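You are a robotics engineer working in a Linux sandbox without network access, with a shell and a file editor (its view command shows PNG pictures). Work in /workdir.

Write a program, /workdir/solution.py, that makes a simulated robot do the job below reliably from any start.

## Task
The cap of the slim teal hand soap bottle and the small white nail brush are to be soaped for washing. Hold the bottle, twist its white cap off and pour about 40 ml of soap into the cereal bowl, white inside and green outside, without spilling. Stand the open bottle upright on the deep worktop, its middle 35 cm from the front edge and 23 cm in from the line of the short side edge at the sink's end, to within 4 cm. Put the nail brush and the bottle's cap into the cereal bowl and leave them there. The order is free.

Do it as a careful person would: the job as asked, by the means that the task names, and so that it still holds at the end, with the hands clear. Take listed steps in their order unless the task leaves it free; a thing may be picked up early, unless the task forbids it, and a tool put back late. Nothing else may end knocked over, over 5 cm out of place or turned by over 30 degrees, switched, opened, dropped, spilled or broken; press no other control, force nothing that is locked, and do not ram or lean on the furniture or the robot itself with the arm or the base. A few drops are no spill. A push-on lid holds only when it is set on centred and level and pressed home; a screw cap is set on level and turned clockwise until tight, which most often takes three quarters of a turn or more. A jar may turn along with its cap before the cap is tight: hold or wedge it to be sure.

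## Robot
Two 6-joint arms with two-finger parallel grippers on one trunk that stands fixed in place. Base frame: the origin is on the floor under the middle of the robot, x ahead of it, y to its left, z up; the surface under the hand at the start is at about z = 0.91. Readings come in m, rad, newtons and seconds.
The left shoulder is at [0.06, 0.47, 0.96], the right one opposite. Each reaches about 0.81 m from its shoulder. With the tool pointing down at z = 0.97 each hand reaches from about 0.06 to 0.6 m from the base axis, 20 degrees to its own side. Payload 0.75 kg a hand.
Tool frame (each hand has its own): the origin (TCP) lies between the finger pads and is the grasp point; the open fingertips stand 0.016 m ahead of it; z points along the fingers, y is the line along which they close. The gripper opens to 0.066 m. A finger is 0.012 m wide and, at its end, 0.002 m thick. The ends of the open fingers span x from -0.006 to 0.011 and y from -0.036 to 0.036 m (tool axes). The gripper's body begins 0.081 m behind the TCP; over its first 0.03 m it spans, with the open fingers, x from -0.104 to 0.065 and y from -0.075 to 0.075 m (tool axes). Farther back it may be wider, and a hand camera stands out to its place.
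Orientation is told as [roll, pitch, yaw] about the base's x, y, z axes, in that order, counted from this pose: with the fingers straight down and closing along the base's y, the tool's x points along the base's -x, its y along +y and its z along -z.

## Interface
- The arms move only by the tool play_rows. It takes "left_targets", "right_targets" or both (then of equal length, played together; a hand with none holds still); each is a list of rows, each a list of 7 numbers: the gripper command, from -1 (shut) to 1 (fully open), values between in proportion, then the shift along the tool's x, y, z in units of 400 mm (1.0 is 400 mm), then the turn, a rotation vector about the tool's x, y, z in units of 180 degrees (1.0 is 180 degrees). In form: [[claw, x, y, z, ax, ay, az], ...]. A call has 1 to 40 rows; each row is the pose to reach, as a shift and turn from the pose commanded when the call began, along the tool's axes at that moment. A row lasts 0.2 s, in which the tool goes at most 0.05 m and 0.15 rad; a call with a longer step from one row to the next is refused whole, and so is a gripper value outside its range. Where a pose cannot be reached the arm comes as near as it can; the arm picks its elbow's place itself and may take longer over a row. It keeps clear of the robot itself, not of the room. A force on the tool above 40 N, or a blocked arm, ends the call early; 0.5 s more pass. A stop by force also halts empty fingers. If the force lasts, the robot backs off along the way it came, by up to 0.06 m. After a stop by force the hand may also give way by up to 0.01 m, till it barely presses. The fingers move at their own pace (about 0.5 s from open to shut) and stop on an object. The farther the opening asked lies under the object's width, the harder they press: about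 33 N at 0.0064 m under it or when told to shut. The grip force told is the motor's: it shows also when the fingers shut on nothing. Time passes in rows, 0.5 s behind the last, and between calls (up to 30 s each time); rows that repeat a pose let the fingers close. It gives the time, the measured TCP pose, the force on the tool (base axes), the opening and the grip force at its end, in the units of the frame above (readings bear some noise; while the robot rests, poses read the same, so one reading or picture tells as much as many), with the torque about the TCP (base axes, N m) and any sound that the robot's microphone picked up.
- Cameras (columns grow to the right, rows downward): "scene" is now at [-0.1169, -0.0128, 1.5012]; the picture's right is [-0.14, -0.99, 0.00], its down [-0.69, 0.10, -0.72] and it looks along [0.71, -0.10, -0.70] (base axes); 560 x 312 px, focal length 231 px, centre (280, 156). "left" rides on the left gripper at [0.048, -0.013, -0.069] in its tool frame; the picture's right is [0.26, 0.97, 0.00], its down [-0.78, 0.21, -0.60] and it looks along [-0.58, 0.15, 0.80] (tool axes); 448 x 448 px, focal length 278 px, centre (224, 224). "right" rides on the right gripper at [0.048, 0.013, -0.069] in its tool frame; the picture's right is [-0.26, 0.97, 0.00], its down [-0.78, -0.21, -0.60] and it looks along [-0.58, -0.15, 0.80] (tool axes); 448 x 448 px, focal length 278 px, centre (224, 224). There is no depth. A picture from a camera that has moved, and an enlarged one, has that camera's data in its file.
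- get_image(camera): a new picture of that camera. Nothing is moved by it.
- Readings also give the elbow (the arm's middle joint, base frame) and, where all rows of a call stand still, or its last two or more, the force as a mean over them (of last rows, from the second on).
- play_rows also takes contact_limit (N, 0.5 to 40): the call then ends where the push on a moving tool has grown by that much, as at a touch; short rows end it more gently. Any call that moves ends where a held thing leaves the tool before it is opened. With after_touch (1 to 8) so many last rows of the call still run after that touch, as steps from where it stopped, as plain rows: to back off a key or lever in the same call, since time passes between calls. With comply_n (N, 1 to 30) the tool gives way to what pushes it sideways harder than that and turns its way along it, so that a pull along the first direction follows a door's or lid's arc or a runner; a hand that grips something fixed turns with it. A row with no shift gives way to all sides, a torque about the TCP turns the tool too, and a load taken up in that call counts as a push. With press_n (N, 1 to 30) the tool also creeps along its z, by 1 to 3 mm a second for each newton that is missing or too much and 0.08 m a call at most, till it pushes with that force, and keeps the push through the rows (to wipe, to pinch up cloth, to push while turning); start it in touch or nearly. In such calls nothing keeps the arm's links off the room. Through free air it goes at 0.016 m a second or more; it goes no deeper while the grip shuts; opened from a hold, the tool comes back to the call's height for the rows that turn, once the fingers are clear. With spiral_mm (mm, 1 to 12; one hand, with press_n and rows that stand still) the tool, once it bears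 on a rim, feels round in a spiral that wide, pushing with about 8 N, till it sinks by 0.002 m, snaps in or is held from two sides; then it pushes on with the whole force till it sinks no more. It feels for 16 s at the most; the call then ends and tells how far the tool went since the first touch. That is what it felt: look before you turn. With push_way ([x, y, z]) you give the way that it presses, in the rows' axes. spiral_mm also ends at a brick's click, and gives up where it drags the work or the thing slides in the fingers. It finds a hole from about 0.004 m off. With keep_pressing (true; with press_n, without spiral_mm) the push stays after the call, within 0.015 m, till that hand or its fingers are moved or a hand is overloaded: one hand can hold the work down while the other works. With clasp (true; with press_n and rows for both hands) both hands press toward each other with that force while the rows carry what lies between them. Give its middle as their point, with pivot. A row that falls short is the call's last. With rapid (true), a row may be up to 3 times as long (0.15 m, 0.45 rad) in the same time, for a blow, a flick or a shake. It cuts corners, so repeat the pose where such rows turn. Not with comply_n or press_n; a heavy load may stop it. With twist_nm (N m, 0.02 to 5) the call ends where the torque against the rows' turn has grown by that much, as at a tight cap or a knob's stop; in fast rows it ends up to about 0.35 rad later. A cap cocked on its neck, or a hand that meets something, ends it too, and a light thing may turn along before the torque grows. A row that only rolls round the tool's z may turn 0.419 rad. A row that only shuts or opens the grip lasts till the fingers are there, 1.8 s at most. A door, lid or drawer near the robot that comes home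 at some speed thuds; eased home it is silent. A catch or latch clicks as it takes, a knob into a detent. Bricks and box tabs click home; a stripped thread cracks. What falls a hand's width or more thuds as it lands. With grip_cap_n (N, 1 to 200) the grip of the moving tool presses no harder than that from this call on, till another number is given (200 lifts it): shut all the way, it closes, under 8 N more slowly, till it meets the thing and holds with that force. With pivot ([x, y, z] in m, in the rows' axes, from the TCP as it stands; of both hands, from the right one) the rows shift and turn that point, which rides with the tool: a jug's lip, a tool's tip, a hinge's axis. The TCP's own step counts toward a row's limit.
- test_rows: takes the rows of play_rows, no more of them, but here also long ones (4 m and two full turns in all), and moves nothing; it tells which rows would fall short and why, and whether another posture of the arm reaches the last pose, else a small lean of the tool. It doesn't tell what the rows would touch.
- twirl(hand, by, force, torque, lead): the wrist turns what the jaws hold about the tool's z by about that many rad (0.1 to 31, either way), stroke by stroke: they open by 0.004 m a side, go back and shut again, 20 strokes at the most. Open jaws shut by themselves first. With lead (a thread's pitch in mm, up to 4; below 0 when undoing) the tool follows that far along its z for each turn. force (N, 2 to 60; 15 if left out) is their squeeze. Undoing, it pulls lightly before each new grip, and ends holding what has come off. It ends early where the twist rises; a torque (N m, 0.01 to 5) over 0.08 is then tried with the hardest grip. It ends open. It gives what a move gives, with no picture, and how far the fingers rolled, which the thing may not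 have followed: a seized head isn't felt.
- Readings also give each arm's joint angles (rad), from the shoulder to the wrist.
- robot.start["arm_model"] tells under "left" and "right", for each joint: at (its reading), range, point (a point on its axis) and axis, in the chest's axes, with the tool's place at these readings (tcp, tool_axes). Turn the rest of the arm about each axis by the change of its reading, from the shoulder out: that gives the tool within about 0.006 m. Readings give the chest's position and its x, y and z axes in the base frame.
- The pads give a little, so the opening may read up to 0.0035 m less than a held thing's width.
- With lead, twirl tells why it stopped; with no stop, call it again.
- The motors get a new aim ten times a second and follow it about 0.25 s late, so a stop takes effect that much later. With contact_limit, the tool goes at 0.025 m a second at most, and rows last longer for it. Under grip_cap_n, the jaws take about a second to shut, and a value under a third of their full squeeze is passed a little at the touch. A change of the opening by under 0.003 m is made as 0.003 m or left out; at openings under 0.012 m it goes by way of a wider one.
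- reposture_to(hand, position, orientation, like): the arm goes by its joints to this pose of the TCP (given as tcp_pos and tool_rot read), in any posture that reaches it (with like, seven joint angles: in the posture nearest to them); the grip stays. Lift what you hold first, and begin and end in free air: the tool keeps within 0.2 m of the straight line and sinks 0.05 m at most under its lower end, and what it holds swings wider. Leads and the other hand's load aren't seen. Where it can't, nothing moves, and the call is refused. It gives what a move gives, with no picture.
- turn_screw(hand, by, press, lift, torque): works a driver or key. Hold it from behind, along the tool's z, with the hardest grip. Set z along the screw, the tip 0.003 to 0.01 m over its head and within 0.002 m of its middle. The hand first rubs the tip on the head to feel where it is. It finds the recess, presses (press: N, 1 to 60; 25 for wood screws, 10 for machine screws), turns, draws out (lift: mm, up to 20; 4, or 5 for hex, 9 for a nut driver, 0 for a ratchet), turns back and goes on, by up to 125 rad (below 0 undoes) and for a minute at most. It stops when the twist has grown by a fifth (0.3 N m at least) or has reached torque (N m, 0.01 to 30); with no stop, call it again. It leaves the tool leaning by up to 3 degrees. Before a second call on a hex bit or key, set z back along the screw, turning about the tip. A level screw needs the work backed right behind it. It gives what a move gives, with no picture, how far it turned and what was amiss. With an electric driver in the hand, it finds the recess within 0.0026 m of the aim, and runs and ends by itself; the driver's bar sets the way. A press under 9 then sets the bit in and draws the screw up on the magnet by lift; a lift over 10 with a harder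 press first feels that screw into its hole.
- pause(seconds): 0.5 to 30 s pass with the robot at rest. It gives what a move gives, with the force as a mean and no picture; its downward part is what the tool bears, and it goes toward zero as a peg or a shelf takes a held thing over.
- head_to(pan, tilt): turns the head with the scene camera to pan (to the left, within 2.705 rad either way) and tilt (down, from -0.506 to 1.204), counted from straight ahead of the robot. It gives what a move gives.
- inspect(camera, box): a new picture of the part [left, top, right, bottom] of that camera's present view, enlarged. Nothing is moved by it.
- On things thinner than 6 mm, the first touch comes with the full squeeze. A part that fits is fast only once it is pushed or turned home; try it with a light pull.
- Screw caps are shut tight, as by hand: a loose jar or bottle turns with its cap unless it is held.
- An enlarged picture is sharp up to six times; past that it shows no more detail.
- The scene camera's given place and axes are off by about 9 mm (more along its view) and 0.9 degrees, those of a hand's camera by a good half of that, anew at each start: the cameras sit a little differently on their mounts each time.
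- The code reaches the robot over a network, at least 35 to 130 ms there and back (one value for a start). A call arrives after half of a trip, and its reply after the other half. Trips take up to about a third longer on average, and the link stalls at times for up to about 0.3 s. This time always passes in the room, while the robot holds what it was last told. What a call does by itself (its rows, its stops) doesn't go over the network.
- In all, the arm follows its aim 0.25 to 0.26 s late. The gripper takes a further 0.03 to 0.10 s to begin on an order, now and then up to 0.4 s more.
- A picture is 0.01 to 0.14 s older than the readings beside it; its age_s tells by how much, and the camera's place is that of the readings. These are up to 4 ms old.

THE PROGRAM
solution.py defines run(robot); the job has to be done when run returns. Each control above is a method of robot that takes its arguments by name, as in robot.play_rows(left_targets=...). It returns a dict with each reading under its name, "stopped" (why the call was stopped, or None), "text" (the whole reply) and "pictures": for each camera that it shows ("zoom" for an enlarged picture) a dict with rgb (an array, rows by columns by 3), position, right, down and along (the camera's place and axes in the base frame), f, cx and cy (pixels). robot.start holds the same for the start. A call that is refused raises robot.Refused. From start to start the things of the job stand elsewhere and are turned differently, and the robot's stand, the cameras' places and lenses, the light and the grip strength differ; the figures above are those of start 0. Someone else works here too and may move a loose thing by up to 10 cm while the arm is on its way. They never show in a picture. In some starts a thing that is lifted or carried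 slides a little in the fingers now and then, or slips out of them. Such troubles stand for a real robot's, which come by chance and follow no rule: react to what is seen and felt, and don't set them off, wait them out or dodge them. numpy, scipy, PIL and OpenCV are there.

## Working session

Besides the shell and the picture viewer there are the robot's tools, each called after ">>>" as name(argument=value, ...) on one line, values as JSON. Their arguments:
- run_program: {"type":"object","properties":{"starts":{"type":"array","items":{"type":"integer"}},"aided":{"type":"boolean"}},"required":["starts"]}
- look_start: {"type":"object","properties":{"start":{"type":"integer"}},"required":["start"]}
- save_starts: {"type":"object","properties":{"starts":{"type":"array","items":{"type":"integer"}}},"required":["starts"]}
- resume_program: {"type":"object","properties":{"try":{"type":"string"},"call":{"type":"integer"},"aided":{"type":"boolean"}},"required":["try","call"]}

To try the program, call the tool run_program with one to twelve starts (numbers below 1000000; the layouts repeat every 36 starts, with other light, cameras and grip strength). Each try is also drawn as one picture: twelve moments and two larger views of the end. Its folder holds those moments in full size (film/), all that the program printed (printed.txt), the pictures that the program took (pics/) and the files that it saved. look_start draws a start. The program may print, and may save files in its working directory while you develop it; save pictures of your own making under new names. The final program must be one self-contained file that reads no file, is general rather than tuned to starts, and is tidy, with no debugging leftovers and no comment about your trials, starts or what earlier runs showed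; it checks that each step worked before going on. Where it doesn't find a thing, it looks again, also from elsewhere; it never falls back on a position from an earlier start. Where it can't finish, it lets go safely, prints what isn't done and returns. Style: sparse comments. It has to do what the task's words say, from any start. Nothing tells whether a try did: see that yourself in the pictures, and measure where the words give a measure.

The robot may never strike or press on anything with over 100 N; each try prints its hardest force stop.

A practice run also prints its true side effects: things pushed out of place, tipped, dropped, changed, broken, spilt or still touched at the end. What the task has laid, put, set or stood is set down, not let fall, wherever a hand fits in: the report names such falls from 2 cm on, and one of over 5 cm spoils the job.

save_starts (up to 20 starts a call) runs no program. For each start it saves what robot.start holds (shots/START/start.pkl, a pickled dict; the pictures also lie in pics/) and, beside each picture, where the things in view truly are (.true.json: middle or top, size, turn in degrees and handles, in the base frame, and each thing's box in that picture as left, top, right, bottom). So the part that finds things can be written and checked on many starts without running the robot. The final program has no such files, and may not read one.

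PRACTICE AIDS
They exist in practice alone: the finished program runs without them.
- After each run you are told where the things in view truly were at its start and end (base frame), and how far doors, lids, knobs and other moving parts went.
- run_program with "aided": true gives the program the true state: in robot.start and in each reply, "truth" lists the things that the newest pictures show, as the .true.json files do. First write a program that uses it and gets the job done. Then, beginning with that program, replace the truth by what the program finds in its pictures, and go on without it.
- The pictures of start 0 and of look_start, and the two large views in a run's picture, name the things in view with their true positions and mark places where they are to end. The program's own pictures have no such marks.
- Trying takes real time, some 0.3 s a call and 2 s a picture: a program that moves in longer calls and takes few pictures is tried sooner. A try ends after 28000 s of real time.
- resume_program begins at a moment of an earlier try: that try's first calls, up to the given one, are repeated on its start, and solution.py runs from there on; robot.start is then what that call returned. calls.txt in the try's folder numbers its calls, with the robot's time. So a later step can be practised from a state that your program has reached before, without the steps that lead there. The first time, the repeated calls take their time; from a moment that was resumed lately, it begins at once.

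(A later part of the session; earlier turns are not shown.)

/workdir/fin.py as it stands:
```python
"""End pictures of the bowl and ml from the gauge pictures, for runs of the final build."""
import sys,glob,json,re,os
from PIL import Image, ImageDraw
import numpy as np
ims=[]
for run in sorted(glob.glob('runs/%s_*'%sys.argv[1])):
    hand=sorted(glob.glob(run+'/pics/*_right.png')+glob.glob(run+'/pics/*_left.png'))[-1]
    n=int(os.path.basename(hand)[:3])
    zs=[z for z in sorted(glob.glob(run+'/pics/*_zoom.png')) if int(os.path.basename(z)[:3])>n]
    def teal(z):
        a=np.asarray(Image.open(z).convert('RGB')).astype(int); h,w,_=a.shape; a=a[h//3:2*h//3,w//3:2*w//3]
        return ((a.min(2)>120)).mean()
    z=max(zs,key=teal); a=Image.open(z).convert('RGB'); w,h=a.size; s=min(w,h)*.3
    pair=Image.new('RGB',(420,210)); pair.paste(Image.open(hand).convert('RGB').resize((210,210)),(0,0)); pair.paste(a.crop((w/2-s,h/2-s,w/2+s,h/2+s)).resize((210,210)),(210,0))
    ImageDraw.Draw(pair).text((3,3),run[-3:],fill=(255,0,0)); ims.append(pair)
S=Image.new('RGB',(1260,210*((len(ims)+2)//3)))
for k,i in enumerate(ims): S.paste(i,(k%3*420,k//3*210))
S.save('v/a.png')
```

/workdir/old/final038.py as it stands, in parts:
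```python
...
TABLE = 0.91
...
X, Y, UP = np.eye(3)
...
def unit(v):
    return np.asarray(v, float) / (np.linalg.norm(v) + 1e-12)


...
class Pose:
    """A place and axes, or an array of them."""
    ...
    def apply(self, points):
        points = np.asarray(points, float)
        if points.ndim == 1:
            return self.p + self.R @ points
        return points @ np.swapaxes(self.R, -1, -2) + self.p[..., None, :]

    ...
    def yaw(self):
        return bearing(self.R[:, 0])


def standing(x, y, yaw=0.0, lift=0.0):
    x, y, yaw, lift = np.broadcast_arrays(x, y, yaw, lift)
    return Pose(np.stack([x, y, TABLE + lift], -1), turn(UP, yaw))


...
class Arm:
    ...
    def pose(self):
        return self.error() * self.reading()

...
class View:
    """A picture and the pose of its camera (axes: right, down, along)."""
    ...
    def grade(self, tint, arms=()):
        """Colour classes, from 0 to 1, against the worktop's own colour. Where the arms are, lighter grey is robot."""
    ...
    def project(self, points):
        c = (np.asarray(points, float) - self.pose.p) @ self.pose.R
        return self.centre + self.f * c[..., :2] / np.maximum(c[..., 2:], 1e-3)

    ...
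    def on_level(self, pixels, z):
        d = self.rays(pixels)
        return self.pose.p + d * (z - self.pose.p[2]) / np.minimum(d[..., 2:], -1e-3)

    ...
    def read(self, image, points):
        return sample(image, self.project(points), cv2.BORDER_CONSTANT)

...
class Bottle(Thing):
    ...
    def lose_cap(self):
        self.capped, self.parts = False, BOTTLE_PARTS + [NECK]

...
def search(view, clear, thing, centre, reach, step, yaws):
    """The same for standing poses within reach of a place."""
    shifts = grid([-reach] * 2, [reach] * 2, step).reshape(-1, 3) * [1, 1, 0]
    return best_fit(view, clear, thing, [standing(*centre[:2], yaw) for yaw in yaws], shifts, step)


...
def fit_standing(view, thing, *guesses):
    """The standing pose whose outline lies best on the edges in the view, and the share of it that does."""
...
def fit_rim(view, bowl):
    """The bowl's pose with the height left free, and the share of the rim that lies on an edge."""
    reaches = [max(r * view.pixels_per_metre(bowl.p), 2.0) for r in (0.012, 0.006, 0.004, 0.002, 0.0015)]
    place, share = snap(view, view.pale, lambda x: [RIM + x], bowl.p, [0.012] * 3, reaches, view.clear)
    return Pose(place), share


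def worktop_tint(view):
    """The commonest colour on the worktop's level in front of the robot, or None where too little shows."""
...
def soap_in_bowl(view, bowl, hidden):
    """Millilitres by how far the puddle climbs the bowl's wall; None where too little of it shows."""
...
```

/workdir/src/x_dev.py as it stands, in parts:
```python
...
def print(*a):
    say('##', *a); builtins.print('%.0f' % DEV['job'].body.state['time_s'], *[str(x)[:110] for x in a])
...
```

View /workdir/v/a.png

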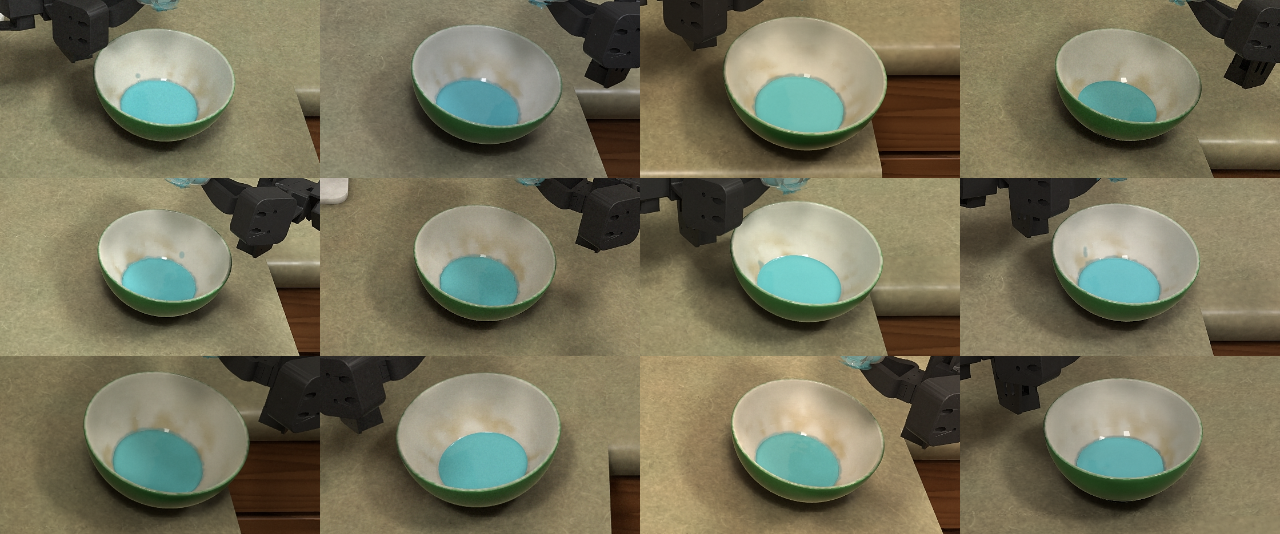

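>>> run_program(starts=[132,133,134,135,136,137,138,139,140,141,142,143], aided=false)

```text
start 132: the program ran to its end; ended at 341 s after 263 calls; force stops 0; side effects: none; picture: runs/039_start132/film.png
truly, at the start (base frame, m): hand soap bottle middle [0.594, -0.179, 0.991], turned 58.0 degrees; cereal bowl middle [0.418, -0.243, 0.944], turned -76.0 degrees; deep worktop top [0.69, 0.27, 0.91], turned -90.0 degrees; nail brush middle [0.356, -0.039, 0.929], turned -171.0 degrees; lid middle [0.594, -0.179, 1.068], turned 58.0 degrees; mug middle [0.42, 0.432, 0.957], turned -90.0 degrees; mug middle [0.42, 0.582, 0.957], turned -90.0 degrees; scrubbing brush middle [0.42, 0.293, 0.952], turned -90.0 degrees; tumbler middle [0.42, 0.75, 0.956], turned -90.0 degrees; side plate middle [0.663, 0.44, 0.92], turned -90.0 degrees
truly, at the end (base frame, m): hand soap bottle middle [0.646, -0.145, 0.991], turned -15.0 degrees; cereal bowl middle [0.418, -0.243, 0.944], turned -76.0 degrees; deep worktop top [0.69, 0.27, 0.91], turned -90.0 degrees; nail brush middle [0.426, -0.251, 0.952], turned 113.0 degrees; lid middle [0.424, -0.242, 0.925], turned -28.0 degrees; mug middle [0.42, 0.432, 0.957], turned -90.0 degrees; mug middle [0.42, 0.582, 0.957], turned -90.0 degrees; scrubbing brush middle [0.42, 0.293, 0.952], turned -90.0 degrees; tumbler middle [0.42, 0.75, 0.956], turned -90.0 degrees; side plate middle [0.663, 0.44, 0.92], turned -90.0 degrees
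truly, parts that move: soap pump slides from 0 (shut) to 13 (open) mm: -0 at the start, -0 to -0 on the way, -0 at the end; wide utensil drawer slides from 0 (shut) to 420 (open) mm: 0 at the start, 0 to 0 on the way, 0 at the end; kettle lid turns from 0 (shut) to 82 (open) degrees: -0 at the start, -0 to -0 on the way, -0 at the end; cutlery drawer slides from 0 (shut) to 420 (open) mm: 0 at the start, 0 to 0 on the way, 0 at the end

start 133: the program ran to its end; ended at 360 s after 285 calls; force stops 0; side effects: none; picture: runs/039_start133/film.png
truly, at the start (base frame, m): hand soap bottle middle [0.542, 0.14, 0.991], turned -173.0 degrees; cereal bowl middle [0.368, 0.082, 0.944], turned 87.0 degrees; deep worktop top [0.64, 0.52, 0.91], turned -90.0 degrees; nail brush middle [0.376, 0.288, 0.929], turned -92.0 degrees; lid middle [0.542, 0.14, 1.068], turned -173.0 degrees; cucumber end middle [0.575, 0.335, 0.933], turned -90.0 degrees; carrot top middle [0.6, 0.29, 0.933], turned -90.0 degrees; scrubbing brush middle [0.37, 0.543, 0.952], turned -90.0 degrees; potato middle [0.585, 0.435, 0.939], turned -70.0 degrees
truly, at the end (base frame, m): hand soap bottle middle [0.604, 0.097, 0.991], turned 124.0 degrees; cereal bowl middle [0.368, 0.082, 0.944], turned 87.0 degrees; deep worktop top [0.64, 0.52, 0.91], turned -90.0 degrees; nail brush middle [0.37, 0.075, 0.942], turned -180.0 degrees; lid middle [0.381, 0.1, 0.926], turned 67.0 degrees; scrubbing brush middle [0.37, 0.543, 0.952], turned -90.0 degrees; mug middle [0.37, 0.682, 0.957], turned -90.0 degrees; potato middle [0.585, 0.435, 0.939], turned -70.0 degrees; cucumber end middle [0.575, 0.335, 0.933], turned -90.0 degrees; carrot top middle [0.6, 0.29, 0.933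], turned -90.0 degrees; spoon middle [0.605, 0.547, 0.919], turned -10.0 degrees; plastic board middle [0.63, 0.36, 0.915], turned -90.0 degrees; potato middle [0.66, 0.415, 0.939], turned -20.0 degrees; squeezed lime half middle [0.65, 0.325, 0.932], turned -90.0 degrees; mug middle [0.37, 0.832, 0.957], turned -90.0 degrees; side plate middle [0.613, 0.69, 0.92], turned -90.0 degrees
truly, parts that move: cutlery drawer slides from 0 (shut) to 420 (open) mm: 0 at the start, 0 to 0 on the way, 0 at the end; kettle lid turns from 0 (shut) to 82 (open) degrees: -0 at the start, -0 to -0 on the way, -0 at the end; kettle switch turns from 0 (shut) to 14 (open) degrees: 0 at the start, 0 to 0 on the way, 0 at the end
Trouble in unscrewing the cap: the bottle isn't where it was
Trouble in standing the bottle in its place: the bottle has slid in the fingers

start 134: the program ran to its end; ended at 347 s after 270 calls; force stops 0; side effects: none; picture: runs/039_start134/film.png
truly, at the start (base frame, m): hand soap bottle middle [0.577, 0.19, 0.991], turned 41.0 degrees; cereal bowl middle [0.589, 0.0, 0.944], turned 59.0 degrees; deep worktop top [0.69, 0.57, 0.91], turned -90.0 degrees; nail brush middle [0.436, 0.257, 0.929], turned -152.0 degrees; lid middle [0.577, 0.19, 1.068], turned 41.0 degrees
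truly, at the end (base frame, m): hand soap bottle middle [0.653, 0.142, 0.991], turned -56.0 degrees; cereal bowl middle [0.588, -0.001, 0.944], turned 61.0 degrees; deep worktop top [0.69, 0.57, 0.91], turned -90.0 degrees; nail brush middle [0.59, 0.003, 0.941], turned 170.0 degrees; lid middle [0.578, -0.021, 0.925], turned -95.0 degrees; scrubbing brush middle [0.42, 0.593, 0.952], turned -90.0 degrees; mug middle [0.42, 0.732, 0.957], turned -90.0 degrees; potato middle [0.635, 0.485, 0.939], turned -70.0 degrees; cucumber end middle [0.625, 0.385, 0.933], turned -90.0 degrees; carrot top middle [0.65, 0.34, 0.933], turned -90.0 degrees; plastic board middle [0.68, 0.41, 0.915], turned -90.0 degrees
truly, parts that move: cutlery drawer slides from 0 (shut) to 420 (open) mm: 0 at the start, 0 to 0 on the way, 0 at the end; kettle lid turns from 0 (shut) to 82 (open) degrees: -0 at the start, -0 to -0 on the way, -0 at the end
Trouble in putting the nail brush in the bowl: the nail brush has been moved

start 135: the program ran to its end; ended at 289 s after 225 calls; force stops 0; side effects: none; picture: runs/039_start135/film.png
truly, at the start (base frame, m): hand soap bottle middle [0.519, 0.055, 0.991], turned 171.0 degrees; cereal bowl middle [0.382, -0.083, 0.944], turned 87.0 degrees; deep worktop top [0.64, 0.42, 0.91], turned -90.0 degrees; nail brush middle [0.452, 0.201, 0.929], turned -179.0 degrees; lid middle [0.519, 0.055, 1.068], turned 171.0 degrees; scrubbing brush middle [0.37, 0.443, 0.952], turned -90.0 degrees; mug middle [0.37, 0.582, 0.957], turned -90.0 degrees; mug middle [0.37, 0.732, 0.957], turned -90.0 degrees; potato middle [0.585, 0.335, 0.939], turned -70.0 degrees; side plate middle [0.613, 0.59, 0.92], turned -90.0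 degrees; spoon middle [0.605, 0.447, 0.919], turned -10.0 degrees; cucumber end middle [0.575, 0.235, 0.933], turned -90.0 degrees
truly, at the end (base frame, m): hand soap bottle middle [0.602, 0.0, 0.991], turned 126.0 degrees; cereal bowl middle [0.382, -0.083, 0.944], turned 87.0 degrees; deep worktop top [0.64, 0.42, 0.91], turned -90.0 degrees; nail brush middle [0.393, -0.07, 0.938], turned 132.0 degrees; lid middle [0.364, -0.087, 0.925], turned 26.0 degrees; scrubbing brush middle [0.37, 0.443, 0.952], turned -90.0 degrees; mug middle [0.37, 0.582, 0.957], turned -90.0 degrees; mug middle [0.37, 0.732, 0.957], turned -90.0 degrees; potato middle [0.585, 0.335, 0.939], turned -70.0 degrees; side plate middle [0.613, 0.59, 0.92], turned -90.0 degrees; spoon middle [0.605, 0.447, 0.919], turned -10.0 degrees; cucumber end middle [0.575, 0.235, 0.933], turned -90.0 degrees; potato middle [0.66, 0.315, 0.939], turned -20.0 degrees
truly, parts that move: cutlery drawer slides from 0 (shut) to 420 (open) mm: 0 at the start, 0 to 0 on the way, 0 at the end; kettle lid turns from 0 (shut) to 82 (open) degrees: -0 at the start, -0 to -0 on the way, -0 at the end

start 136: the program ran to its end; ended at 308 s after 215 calls; force stops 0; side effects: none; picture: runs/039_start136/film.png
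truly, at the start (base frame, m): hand soap bottle middle [0.564, 0.207, 0.991], turned 88.0 degrees; cereal bowl middle [0.401, 0.006, 0.944], turned -66.0 degrees; deep worktop top [0.69, 0.57, 0.91], turned -90.0 degrees; nail brush middle [0.405, 0.274, 0.929], turned 118.0 degrees; lid middle [0.564, 0.207, 1.068], turned 88.0 degrees
truly, at the end (base frame, m): hand soap bottle middle [0.658, 0.148, 0.991], turned 177.0 degrees; cereal bowl middle [0.401, 0.006, 0.944], turned -66.0 degrees; deep worktop top [0.69, 0.57, 0.91], turned -90.0 degrees; nail brush middle [0.401, 0.004, 0.94], turned 179.0 degrees; lid middle [0.401, 0.032, 0.929], turned 134.0 degrees; scrubbing brush middle [0.42, 0.593, 0.952], turned -90.0 degrees; mug middle [0.42, 0.732, 0.957], turned -90.0 degrees; potato middle [0.635, 0.485, 0.939], turned -70.0 degrees; cucumber end middle [0.625, 0.385, 0.933], turned -90.0 degrees; carrot top middle [0.65, 0.34, 0.933], turned -90.0 degrees; plastic board middle [0.68, 0.41, 0.915], turned -90.0 degrees
truly, parts that move: cutlery drawer slides from 0 (shut) to 420 (open) mm: 0 at the start, 0 to 0 on the way, 0 at the end; kettle lid turns from 0 (shut) to 82 (open) degrees: -0 at the start, -0 to -0 on the way, -0 at the end; towel drawer slides from 0 (shut) to 420 (open) mm: 0 at the start, 0 to 0 on the way, 0 at the end

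start 137: the program ran to its end; ended at 407 s after 317 calls; force stops 0; side effects: none; picture: runs/039_start137/film.png
truly, at the start (base frame, m): hand soap bottle middle [0.586, 0.003, 0.991], turned 131.0 degrees; cereal bowl middle [0.479, -0.16, 0.944], turned -156.0 degrees; deep worktop top [0.69, 0.37, 0.91], turned -90.0 degrees; nail brush middle [0.409, 0.138, 0.929], turned 160.0 degrees; lid middle [0.586, 0.003, 1.068], turned 131.0 degrees; mug middle [0.42, 0.532, 0.957], turned -90.0 degrees; scrubbing brush middle [0.42, 0.393, 0.952], turned -90.0 degrees; mug middle [0.42, 0.682, 0.957], turned -90.0 degrees; potato middle [0.635, 0.285, 0.939], turned -70.0 degrees; side plate middle [0.663, 0.54, 0.92], turned -90.0 degrees
truly, at the end (base frame, m): hand soap bottle middle [0.65, -0.053, 0.991], turned -177.0 degrees; cereal bowl middle [0.479, -0.16, 0.944], turned -156.0 degrees; deep worktop top [0.69, 0.37, 0.91], turned -90.0 degrees; nail brush middle [0.486, -0.142, 0.946], turned 150.0 degrees; lid middle [0.466, -0.162, 0.925], turned 52.0 degrees; mug middle [0.42, 0.532, 0.957], turned -90.0 degrees; scrubbing brush middle [0.42, 0.393, 0.952], turned -90.0 degrees; mug middle [0.42, 0.682, 0.957], turned -90.0 degrees; side plate middle [0.663, 0.54, 0.92], turned -90.0 degrees; potato middle [0.635, 0.285, 0.939], turned -70.0 degrees; spoon middle [0.655, 0.397, 0.919], turned -10.0 degrees; tumbler middle [0.42, 0.85, 0.956], turned -90.0 degrees
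truly, parts that move: wide utensil drawer slides from 0 (shut) to 420 (open) mm: 0 at the start, 0 to 0 on the way, 0 at the end; cutlery drawer slides from 0 (shut) to 420 (open) mm: 0 at the start, 0 to 0 on the way, 0 at the end; kettle lid turns from 0 (shut) to 82 (open) degrees: -0 at the start, -0 to -0 on the way, -0 at the end; towel drawer slides from 0 (shut) to 420 (open) mm: 0 at the start, 0 to 0 on the way, 0 at the end
Trouble in putting the nail brush in the bowl: the nail brush has been moved

start 138: the program ran to its end; ended at 341 s after 267 calls; force stops 0; side effects: none; picture: runs/039_start138/film.png
truly, at the start (base frame, m): hand soap bottle middle [0.606, 0.005, 0.991], turned -107.0 degrees; cereal bowl middle [0.603, -0.213, 0.944], turned -9.0 degrees; deep worktop top [0.69, 0.37, 0.91], turned -90.0 degrees; nail brush middle [0.419, 0.077, 0.929], turned 96.0 degrees; lid middle [0.606, 0.005, 1.068], turned -107.0 degrees; mug middle [0.42, 0.532, 0.957], turned -90.0 degrees; scrubbing brush middle [0.42, 0.393, 0.952], turned -90.0 degrees; mug middle [0.42, 0.682, 0.957], turned -90.0 degrees; potato middle [0.635, 0.285, 0.939], turned -70.0 degrees; side plate middle [0.663, 0.54, 0.92], turned -90.0 degrees
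truly, at the end (base frame, m): hand soap bottle middle [0.652, -0.054, 0.991], turned -166.0 degrees; cereal bowl middle [0.603, -0.213, 0.944], turned -9.0 degrees; deep worktop top [0.69, 0.37, 0.91], turned -90.0 degrees; nail brush middle [0.592, -0.198, 0.939], turned 40.0 degrees; lid middle [0.623, -0.214, 0.925], turned -36.0 degrees; mug middle [0.42, 0.532, 0.957], turned -90.0 degrees; scrubbing brush middle [0.42, 0.393, 0.952], turned -90.0 degrees; mug middle [0.42, 0.682, 0.957], turned -90.0 degrees; potato middle [0.635, 0.285, 0.939], turned -70.0 degrees; side plate middle [0.663, 0.54, 0.92], turned -90.0 degrees
truly, parts that move: cutlery drawer slides from 0 (shut) to 420 (open) mm: 0 at the start, 0 to 0 on the way, 0 at the end; kettle lid turns from 0 (shut) to 82 (open) degrees: -0 at the start, -0 to -0 on the way, -0 at the end; towel drawer slides from 0 (shut) to 420 (open) mm: 0 at the start, 0 to 0 on the way, 0 at the end

start 139: the program ran to its end; ended at 410 s after 329 calls; force stops 0; side effects: none; picture: runs/039_start139/film.png
truly, at the start (base frame, m): hand soap bottle middle [0.549, -0.102, 0.991], turned -118.0 degrees; cereal bowl middle [0.365, -0.181, 0.944], turned 53.0 degrees; deep worktop top [0.64, 0.32, 0.91], turned -90.0 degrees; nail brush middle [0.397, 0.172, 0.929], turned 126.0 degrees; lid middle [0.549, -0.102, 1.068], turned -118.0 degrees; mug middle [0.37, 0.482, 0.957], turned -90.0 degrees; scrubbing brush middle [0.37, 0.343, 0.952], turned -90.0 degrees; mug middle [0.37, 0.632, 0.957], turned -90.0 degrees; side plate middle [0.613, 0.49, 0.92], turned -90.0 degrees; tumbler middle [0.37, 0.8, 0.956], turned -90.0 degrees; potato middle [0.585, 0.235, 0.939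], turned -70.0 degrees; spoon middle [0.605, 0.347, 0.919], turned -10.0 degrees
truly, at the end (base frame, m): hand soap bottle middle [0.604, -0.096, 0.991], turned 159.0 degrees; cereal bowl middle [0.365, -0.181, 0.944], turned 53.0 degrees; deep worktop top [0.64, 0.32, 0.91], turned -90.0 degrees; nail brush middle [0.37, -0.183, 0.948], turned 174.0 degrees; mug middle [0.37, 0.482, 0.957], turned -90.0 degrees; scrubbing brush middle [0.37, 0.343, 0.952], turned -90.0 degrees; mug middle [0.37, 0.632, 0.957], turned -90.0 degrees; side plate middle [0.613, 0.49, 0.92], turned -90.0 degrees; tumbler middle [0.37, 0.8, 0.956], turned -90.0 degrees; potato middle [0.585, 0.235, 0.939], turned -70.0 degrees; spoon middle [0.605, 0.347, 0.919], turned -10.0 degrees; wide utensil drawer middle [0.465, 0.568, 0.756], slid to 0.0 (shut 0.0, open 0.42)
truly, parts that move: wide utensil drawer slides from 0 (shut) to 420 (open) mm: 0 at the start, 0 to 0 on the way, 0 at the end; soap pump slides from 0 (shut) to 13 (open) mm: -0 at the start, -0 to -0 on the way, -0 at the end; kettle lid turns from 0 (shut) to 82 (open) degrees: -0 at the start, -0 to -0 on the way, -0 at the end; cutlery drawer slides from 0 (shut) to 420 (open) mm: 0 at the start, 0 to 0 on the way, 0 at the end; towel drawer slides from 0 (shut) to 420 (open) mm: 0 at the start, 0 to 0 on the way, 0 at the end
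Trouble in putting the nail brush in the bowl: the nail brush has been moved

start 140: the program ran to its end; ended at 361 s after 301 calls; force stops 0; side effects: none; picture: runs/039_start140/film.png
truly, at the start (base frame, m): hand soap bottle middle [0.539, -0.157, 0.991], turned -153.0 degrees; cereal bowl middle [0.38, -0.191, 0.944], turned -25.0 degrees; deep worktop top [0.64, 0.32, 0.91], turned -90.0 degrees; nail brush middle [0.454, -0.021, 0.929], turned 103.0 degrees; lid middle [0.539, -0.157, 1.068], turned -153.0 degrees; mug middle [0.37, 0.482, 0.957], turned -90.0 degrees; scrubbing brush middle [0.37, 0.343, 0.952], turned -90.0 degrees; mug middle [0.37, 0.632, 0.957], turned -90.0 degrees; side plate middle [0.613, 0.49, 0.92], turned -90.0 degrees; tumbler middle [0.37, 0.8, 0.956], turned -90.0 degrees; potato middle [0.585, 0.235, 0.939], turned -70.0 degrees; spoon middle [0.605, 0.347, 0.919], turned -10.0 degrees; wide utensil drawer middle [0.465, 0.568, 0.756], slid to 0.0 (shut 0.0, open 0.42)
truly, at the end (base frame, m): hand soap bottle middle [0.606, -0.102, 0.991], turned 165.0 degrees; cereal bowl middle [0.38, -0.191, 0.944], turned -25.0 degrees; deep worktop top [0.64, 0.32, 0.91], turned -90.0 degrees; nail brush middle [0.38, -0.191, 0.939], turned -21.0 degrees; lid middle [0.357, -0.215, 0.931], turned 158.0 degrees; mug middle [0.37, 0.482, 0.957], turned -90.0 degrees; scrubbing brush middle [0.37, 0.343, 0.952], turned -90.0 degrees; mug middle [0.37, 0.632, 0.957], turned -90.0 degrees; side plate middle [0.613, 0.49, 0.92], turned -90.0 degrees; tumbler middle [0.37, 0.8, 0.956], turned -90.0 degrees; potato middle [0.585, 0.235, 0.939], turned -70.0 degrees; spoon middle [0.605, 0.347, 0.919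], turned -10.0 degrees; wide utensil drawer middle [0.465, 0.568, 0.756], slid to 0.0 (shut 0.0, open 0.42)
truly, parts that move: wide utensil drawer slides from 0 (shut) to 420 (open) mm: 0 at the start, 0 to 0 on the way, 0 at the end; soap pump slides from 0 (shut) to 13 (open) mm: -0 at the start, -0 to -0 on the way, -0 at the end; kettle lid turns from 0 (shut) to 82 (open) degrees: -0 at the start, -0 to -0 on the way, -0 at the end; cutlery drawer slides from 0 (shut) to 420 (open) mm: 0 at the start, 0 to 0 on the way, 0 at the end; kettle switch turns from 0 (shut) to 14 (open) degrees: 0 at the start, 0 to 0 on the way, 0 at the end
Trouble in standing the bottle in its place: the bottle has slid in the fingers

start 141: the program ran to its end; ended at 326 s after 261 calls; force stops 0; side effects: none; picture: runs/039_start141/film.png
truly, at the start (base frame, m): hand soap bottle middle [0.559, -0.102, 0.991], turned 15.0 degrees; cereal bowl middle [0.353, -0.188, 0.944], turned -111.0 degrees; deep worktop top [0.64, 0.32, 0.91], turned -90.0 degrees; nail brush middle [0.39, 0.08, 0.929], turned 4.0 degrees; lid middle [0.559, -0.102, 1.068], turned 15.0 degrees; mug middle [0.37, 0.482, 0.957], turned -90.0 degrees; scrubbing brush middle [0.37, 0.343, 0.952], turned -90.0 degrees; mug middle [0.37, 0.632, 0.957], turned -90.0 degrees; side plate middle [0.613, 0.49, 0.92], turned -90.0 degrees; tumbler middle [0.37, 0.8, 0.956], turned -90.0 degrees; potato middle [0.585, 0.235, 0.939], turned -70.0 degrees; spoon middle [0.605, 0.347, 0.919], turned -10.0 degrees; wide utensil drawer middle [0.465, 0.568, 0.756], slid to 0.0 (shut 0.0, open 0.42)
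truly, at the end (base frame, m): hand soap bottle middle [0.601, -0.093, 0.991], turned -9.0 degrees; cereal bowl middle [0.353, -0.188, 0.944], turned -111.0 degrees; deep worktop top [0.64, 0.32, 0.91], turned -90.0 degrees; nail brush middle [0.353, -0.189, 0.939], turned -176.0 degrees; lid middle [0.35, -0.219, 0.931], turned 65.0 degrees; mug middle [0.37, 0.482, 0.957], turned -90.0 degrees; scrubbing brush middle [0.37, 0.343, 0.952], turned -90.0 degrees; mug middle [0.37, 0.632, 0.957], turned -90.0 degrees; side plate middle [0.613, 0.49, 0.92], turned -90.0 degrees; tumbler middle [0.37, 0.8, 0.956], turned -90.0 degrees; potato middle [0.585, 0.235, 0.939], turned -70.0 degrees; spoon middle [0.605, 0.347, 0.919], turned -10.0 degrees; wide utensil drawer middle [0.465, 0.568, 0.756], slid to 0.0 (shut 0.0, open 0.42)
truly, parts that move: wide utensil drawer slides from 0 (shut) to 420 (open) mm: 0 at the start, 0 to 0 on the way, 0 at the end; soap pump slides from 0 (shut) to 13 (open) mm: -0 at the start, -0 to -0 on the way, -0 at the end; kettle lid turns from 0 (shut) to 82 (open) degrees: -0 at the start, -0 to -0 on the way, -0 at the end; cutlery drawer slides from 0 (shut) to 420 (open) mm: 0 at the start, 0 to 0 on the way, 0 at the end

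start 142: the program ran to its end; ended at 353 s after 283 calls; force stops 0; side effects: none; picture: runs/039_start142/film.png
truly, at the start (base frame, m): hand soap bottle middle [0.517, 0.1, 0.991], turned -45.0 degrees; cereal bowl middle [0.53, -0.028, 0.944], turned -87.0 degrees; deep worktop top [0.64, 0.52, 0.91], turned -90.0 degrees; nail brush middle [0.326, 0.265, 0.929], turned -118.0 degrees; lid middle [0.517, 0.1, 1.068], turned -45.0 degrees
truly, at the end (base frame, m): hand soap bottle middle [0.607, 0.096, 0.991], turned -54.0 degrees; cereal bowl middle [0.53, -0.028, 0.944], turned -88.0 degrees; deep worktop top [0.64, 0.52, 0.91], turned -90.0 degrees; nail brush middle [0.514, -0.018, 0.946], turned -115.0 degrees; lid middle [0.546, -0.012, 0.928], turned -103.0 degrees; scrubbing brush middle [0.37, 0.543, 0.952], turned -90.0 degrees; mug middle [0.37, 0.682, 0.957], turned -90.0 degrees; potato middle [0.585, 0.435, 0.939], turned -70.0 degrees; cucumber end middle [0.575, 0.335, 0.933], turned -90.0 degrees; carrot top middle [0.6, 0.29, 0.933], turned -90.0 degrees; spoon middle [0.605, 0.547, 0.919], turned -10.0 degrees; plastic board middle [0.63, 0.36, 0.915], turned -90.0 degrees; potato middle [0.66, 0.415, 0.939], turned -20.0 degrees; mug middle [0.37, 0.832, 0.957], turned -90.0 degrees; squeezed lime half middle [0.65, 0.325, 0.932], turned -90.0 degrees; side plate middle [0.613, 0.69, 0.92], turned -90.0 degrees
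truly, parts that move: cutlery drawer slides from 0 (shut) to 420 (open) mm: 0 at the start, 0 to 0 on the way, 0 at the end; kettle lid turns from 0 (shut) to 82 (open) degrees: -0 at the start, -0 to -0 on the way, -0 at the end; towel drawer slides from 0 (shut) to 420 (open) mm: 0 at the start, 0 to 0 on the way, 0 at the end

start 143: the program ran to its end; ended at 359 s after 268 calls; force stops 0; side effects: none; picture: runs/039_start143/film.png
truly, at the start (base frame, m): hand soap bottle middle [0.549, 0.168, 0.991], turned -6.0 degrees; cereal bowl middle [0.45, 0.005, 0.944], turned 31.0 degrees; deep worktop top [0.64, 0.52, 0.91], turned -90.0 degrees; nail brush middle [0.367, 0.278, 0.929], turned -56.0 degrees; lid middle [0.549, 0.168, 1.068], turned -6.0 degrees; cucumber end middle [0.575, 0.335, 0.933], turned -90.0 degrees; carrot top middle [0.6, 0.29, 0.933], turned -90.0 degrees; scrubbing brush middle [0.37, 0.543, 0.952], turned -90.0 degrees; potato middle [0.585, 0.435, 0.939], turned -70.0 degrees; squeezed lime half middle [0.65, 0.325, 0.932], turned -90.0 degrees
truly, at the end (base frame, m): hand soap bottle middle [0.606, 0.097, 0.991], turned -15.0 degrees; cereal bowl middle [0.45, 0.005, 0.944], turned 31.0 degrees; deep worktop top [0.64, 0.52, 0.91], turned -90.0 degrees; nail brush middle [0.464, 0.005, 0.952], turned -21.0 degrees; scrubbing brush middle [0.37, 0.543, 0.952], turned -90.0 degrees; mug middle [0.37, 0.682, 0.957], turned -90.0 degrees; potato middle [0.585, 0.435, 0.939], turned -70.0 degrees; cucumber end middle [0.575, 0.335, 0.933], turned -90.0 degrees; carrot top middle [0.6, 0.29, 0.933], turned -90.0 degrees; spoon middle [0.605, 0.547, 0.919], turned -10.0 degrees; plastic board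 middle [0.63, 0.36, 0.915], turned -90.0 degrees; potato middle [0.66, 0.415, 0.939], turned -20.0 degrees; squeezed lime half middle [0.65, 0.325, 0.932], turned -90.0 degrees; mug middle [0.37, 0.832, 0.957], turned -90.0 degrees; side plate middle [0.613, 0.69, 0.92], turned -90.0 degrees
truly, parts that move: cutlery drawer slides from 0 (shut) to 420 (open) mm: 0 at the start, 0 to 0 on the way, 0 at the end; kettle lid turns from 0 (shut) to 82 (open) degrees: -0 at the start, -0 to -0 on the way, -0 at the end
Trouble in standing the bottle in its place: the bottle has slid in the fingers
```

```bash
cd /workdir; export OMP_NUM_THREADS=1; python3 ml.py 039; python3 fin.py 039
```

```text
132 37.3(1.0) 44.2(1.0) 40.8(1.0)
133 27.2(1.0) 42.1(1.0) 42.3(1.0)
134 37.0(1.0) 39.8(1.0) 40.8(1.0)
135 27.5(1.0) 43.7(1.0) 39.7(1.0)
136 33.9(1.0) 50.5(1.0) 45.1(1.0)
137 33.3(0.9) 47.9(0.9) 43.4(1.0)
138 25.4(0.9) 42.3(0.9) 39.5(0.9)
139 33.8(0.9) 39.6(0.9) 40.9(1.0)
140 30.0(1.0) 44.4(1.0) 41.0(1.0)
141 29.3(1.0) 47.9(1.0) 43.6(1.0)
142 30.9(1.0) 40.7(1.0) 41.2(1.0)
143 38.1(1.0) 53.5(1.0) 49.0(1.0)
```

View /workdir/v/a.png

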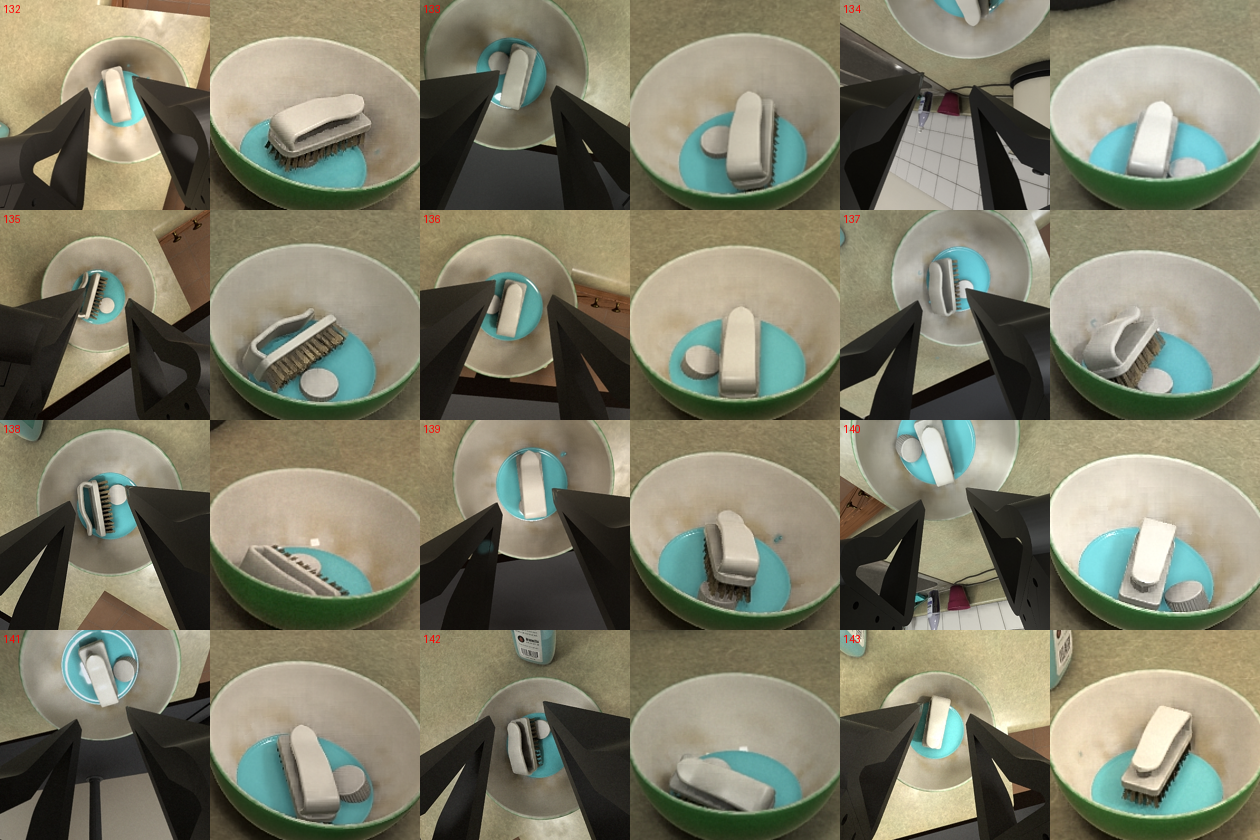

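```bash
cd /workdir; export OMP_NUM_THREADS=1; cat > ml2.py <<'EOF'
import sys,glob,json,os
from PIL import Image
exec(open('/workdir/old/final038.py').read())
def load(p):
    d=json.load(open(p[:-3]+'json')); d['rgb']=np.asarray(Image.open(p).convert('RGB')); return View(d)
for run in sorted(sum([glob.glob('runs/%s_*'%a) for a in sys.argv[1:]],[])):
    calls=[l.split() for l in open(run+'/calls.txt') if l.split() and l.split()[0].isdigit()]
    tint=worktop_tint(load([p for p in sorted(glob.glob(run+'/pics/*_scene.png'))][-1]))
    k=0; last=None; idx={}
    for i,c in enumerate(calls):
        if c[3]=='inspect':
            idx[i]=k
            if calls[i-1][3]=='pause' and calls[i+1][3]=='play_rows' and calls[min(i+2,len(calls)-1)][3]=='pause': last=k
            k+=1
    zs=sorted(glob.glob(run+'/pics/*_zoom.png')); after={k:calls[i-1][3] for i,k in idx.items()}
    out=[]
    for k in range(last,last-24,-1):
        v=load(zs[k]); v.close=False; v.grade(tint)
        c=v.on_level(v.size/2,TABLE+.04); P,s=fit_rim(v,fit_rim(v,Pose([c[0],c[1],TABLE]))[0])
        ml=soap_in_bowl(v,P,np.zeros(v.rgb.shape[:2],bool))
        out.append(('p' if after[k]=='pause' else '')+('%.0f'%ml if ml is not None else '?'))
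        if ml is not None and ml<.1: break
    print(run[-3:],' '.join(out[::-1]))
EOF
python3 ml2.py 038 039; ls runs/039_start143/pics/*_right.png runs/039_start143/pics/*_left.png | sort | tail -12 | tr '\n' ' '
```

```text
120 0 1 3 10 13 14 18 24 32 32 33 38 42 p44
121 0 2 7 12 16 21 30 30 32 32 35 37 41 p43
122 0 3 6 12 19 24 32 34 35 39 43 p45
123 0 3 7 12 14 23 27 45 p41
124 0 4 9 13 13 19 23 33 32 34 40 45 p44
125 0 5 11 13 17 22 28 32 32 36 40 44 p44
126 0 1 7 12 14 21 26 29 34 50 p47
127 0 2 4 10 12 14 18 24 31 32 33 33 43 p45
128 0 2 6 7 15 20 27 33 34 40 44 p45
129 0 0 4 8 13 17 21 27 29 48 p43
130 0 4 9 13 18 20 27 32 32 38 41 p43
131 0 0 6 10 13 18 21 20 30 36 43 p44
132 0 1 5 11 13 13 15 18 21 25 41 p37 44 p41
133 0 4 10 13 15 21 27 42 p42
134 0 1 9 13 13 15 19 26 29 34 37 40 p41
135 0 1 3 6 7 16 19 28 44 p40
136 0 7 13 13 19 19 31 34 51 p45
137 0 5 11 13 19 22 32 33 48 p43
138 0 1 9 13 20 25 42 p40
139 0 0 5 11 14 20 28 29 32 34 40 p41
140 0 0 7 11 14 18 22 25 30 44 p41
141 0 6 7 13 20 26 29 48 p44
142 0 2 6 11 13 18 26 30 31 31 41 p41
143 0 0 6 9 13 13 15 19 24 30 30 30 36 38 54 p49
runs/039_start143/pics/057_right.png runs/039_start143/pics/066_left.png runs/039_start143/pics/081_left.png runs/039_start143/pics/091_left.png runs/039_start143/pics/114_right.png runs/039_start143/pics/117_right.png runs/039_start143/pics/254_right.png runs/039_start143/pics/262_right.png runs/039_start143/pics/272_left.png runs/039_start143/pics/278_left.png runs/039_start143/pics/292_left.png runs/039_start143/pics/299_left.png 
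```

```bash
cd /workdir; export OMP_NUM_THREADS=1; cat > lv.py <<'EOF'
import sys,glob,json,os
from PIL import Image
exec(open('/workdir/old/final038.py').read())
def load(p):
    d=json.load(open(p[:-3]+'json')); d['rgb']=np.asarray(Image.open(p).convert('RGB')); return View(d)
T={'039_start143':((.549,.168,-6),(.606,.097,-15)),'039_start138':((.606,.005,-107),(.652,-.054,-166)),'039_start135':((.519,.055,171),(.602,0,126)),'038_start126':((.515,.067,91),(.613,0,172)),'039_start141':((.559,-.102,15),(.601,-.093,-9))}
ims=[]
for run,pp in T.items():
    zs=sorted(glob.glob('runs/%s/pics/*_zoom.png'%run)); tint=worktop_tint(load(sorted(glob.glob('runs/%s/pics/*_scene.png'%run))[-1]))
    for k,(p,zz) in enumerate(zip(pp,(zs[:14],zs[-4:]))):
        b=Bottle()
        if k: b.lose_cap()
        P=standing(p[0],p[1],np.radians(p[2])); best=None
        for z in zz:
            v=load(z); v.close=False
            if v.f<600 or np.linalg.norm(v.project(P.apply(b.middle))-v.size/2)>60: continue
            v.grade(tint); sc,Q=search(v,v.clear,b,P.p,.03,.004,[P.yaw()]); Q,s=fit_standing(v,b,Q)
            if not best or s*sc>best[0]: best=s*sc,v,Q
        _,v,Q=best
        d=unit((Q.p-v.pose.p)*[1,1,0]); r=np.cross(d,UP)
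        a,z=np.meshgrid(np.linspace(-.03,.03,126),np.linspace(.17,-.02,570))
        im=v.read(v.rgb,Q.p+a[...,None]*r+z[...,None]*UP); lo,hi=np.percentile(im[80:520,40:90],[1,99.5])
        im=np.uint8(np.clip((im-lo*.8)/(hi-lo*.8),0,1)*255).copy()
        for j in range(17): y=int((.17-j/100)/.19*570); cv2.line(im,(0,y),(10,y),(255,0,0),1); cv2.line(im,(116,y),(126,y),(255,0,0),1); cv2.putText(im,str(j),(11,y+4),0,.35,(255,0,0),1)
        cv2.putText(im,run[-3:]+' '+'ab'[k],(30,565),0,.5,(255,255,0),1); ims.append(im)
Image.fromarray(np.hstack(ims)).save('v/a.png')
Image.fromarray(np.hstack([np.asarray(Image.open('runs/039_start143/pics/%s.png'%n).convert('RGB').resize((300,300))) for n in ('262_right','292_left','299_left')])).save('v/b.png')
EOF
python3 lv.py
```

```text
(no output)
```

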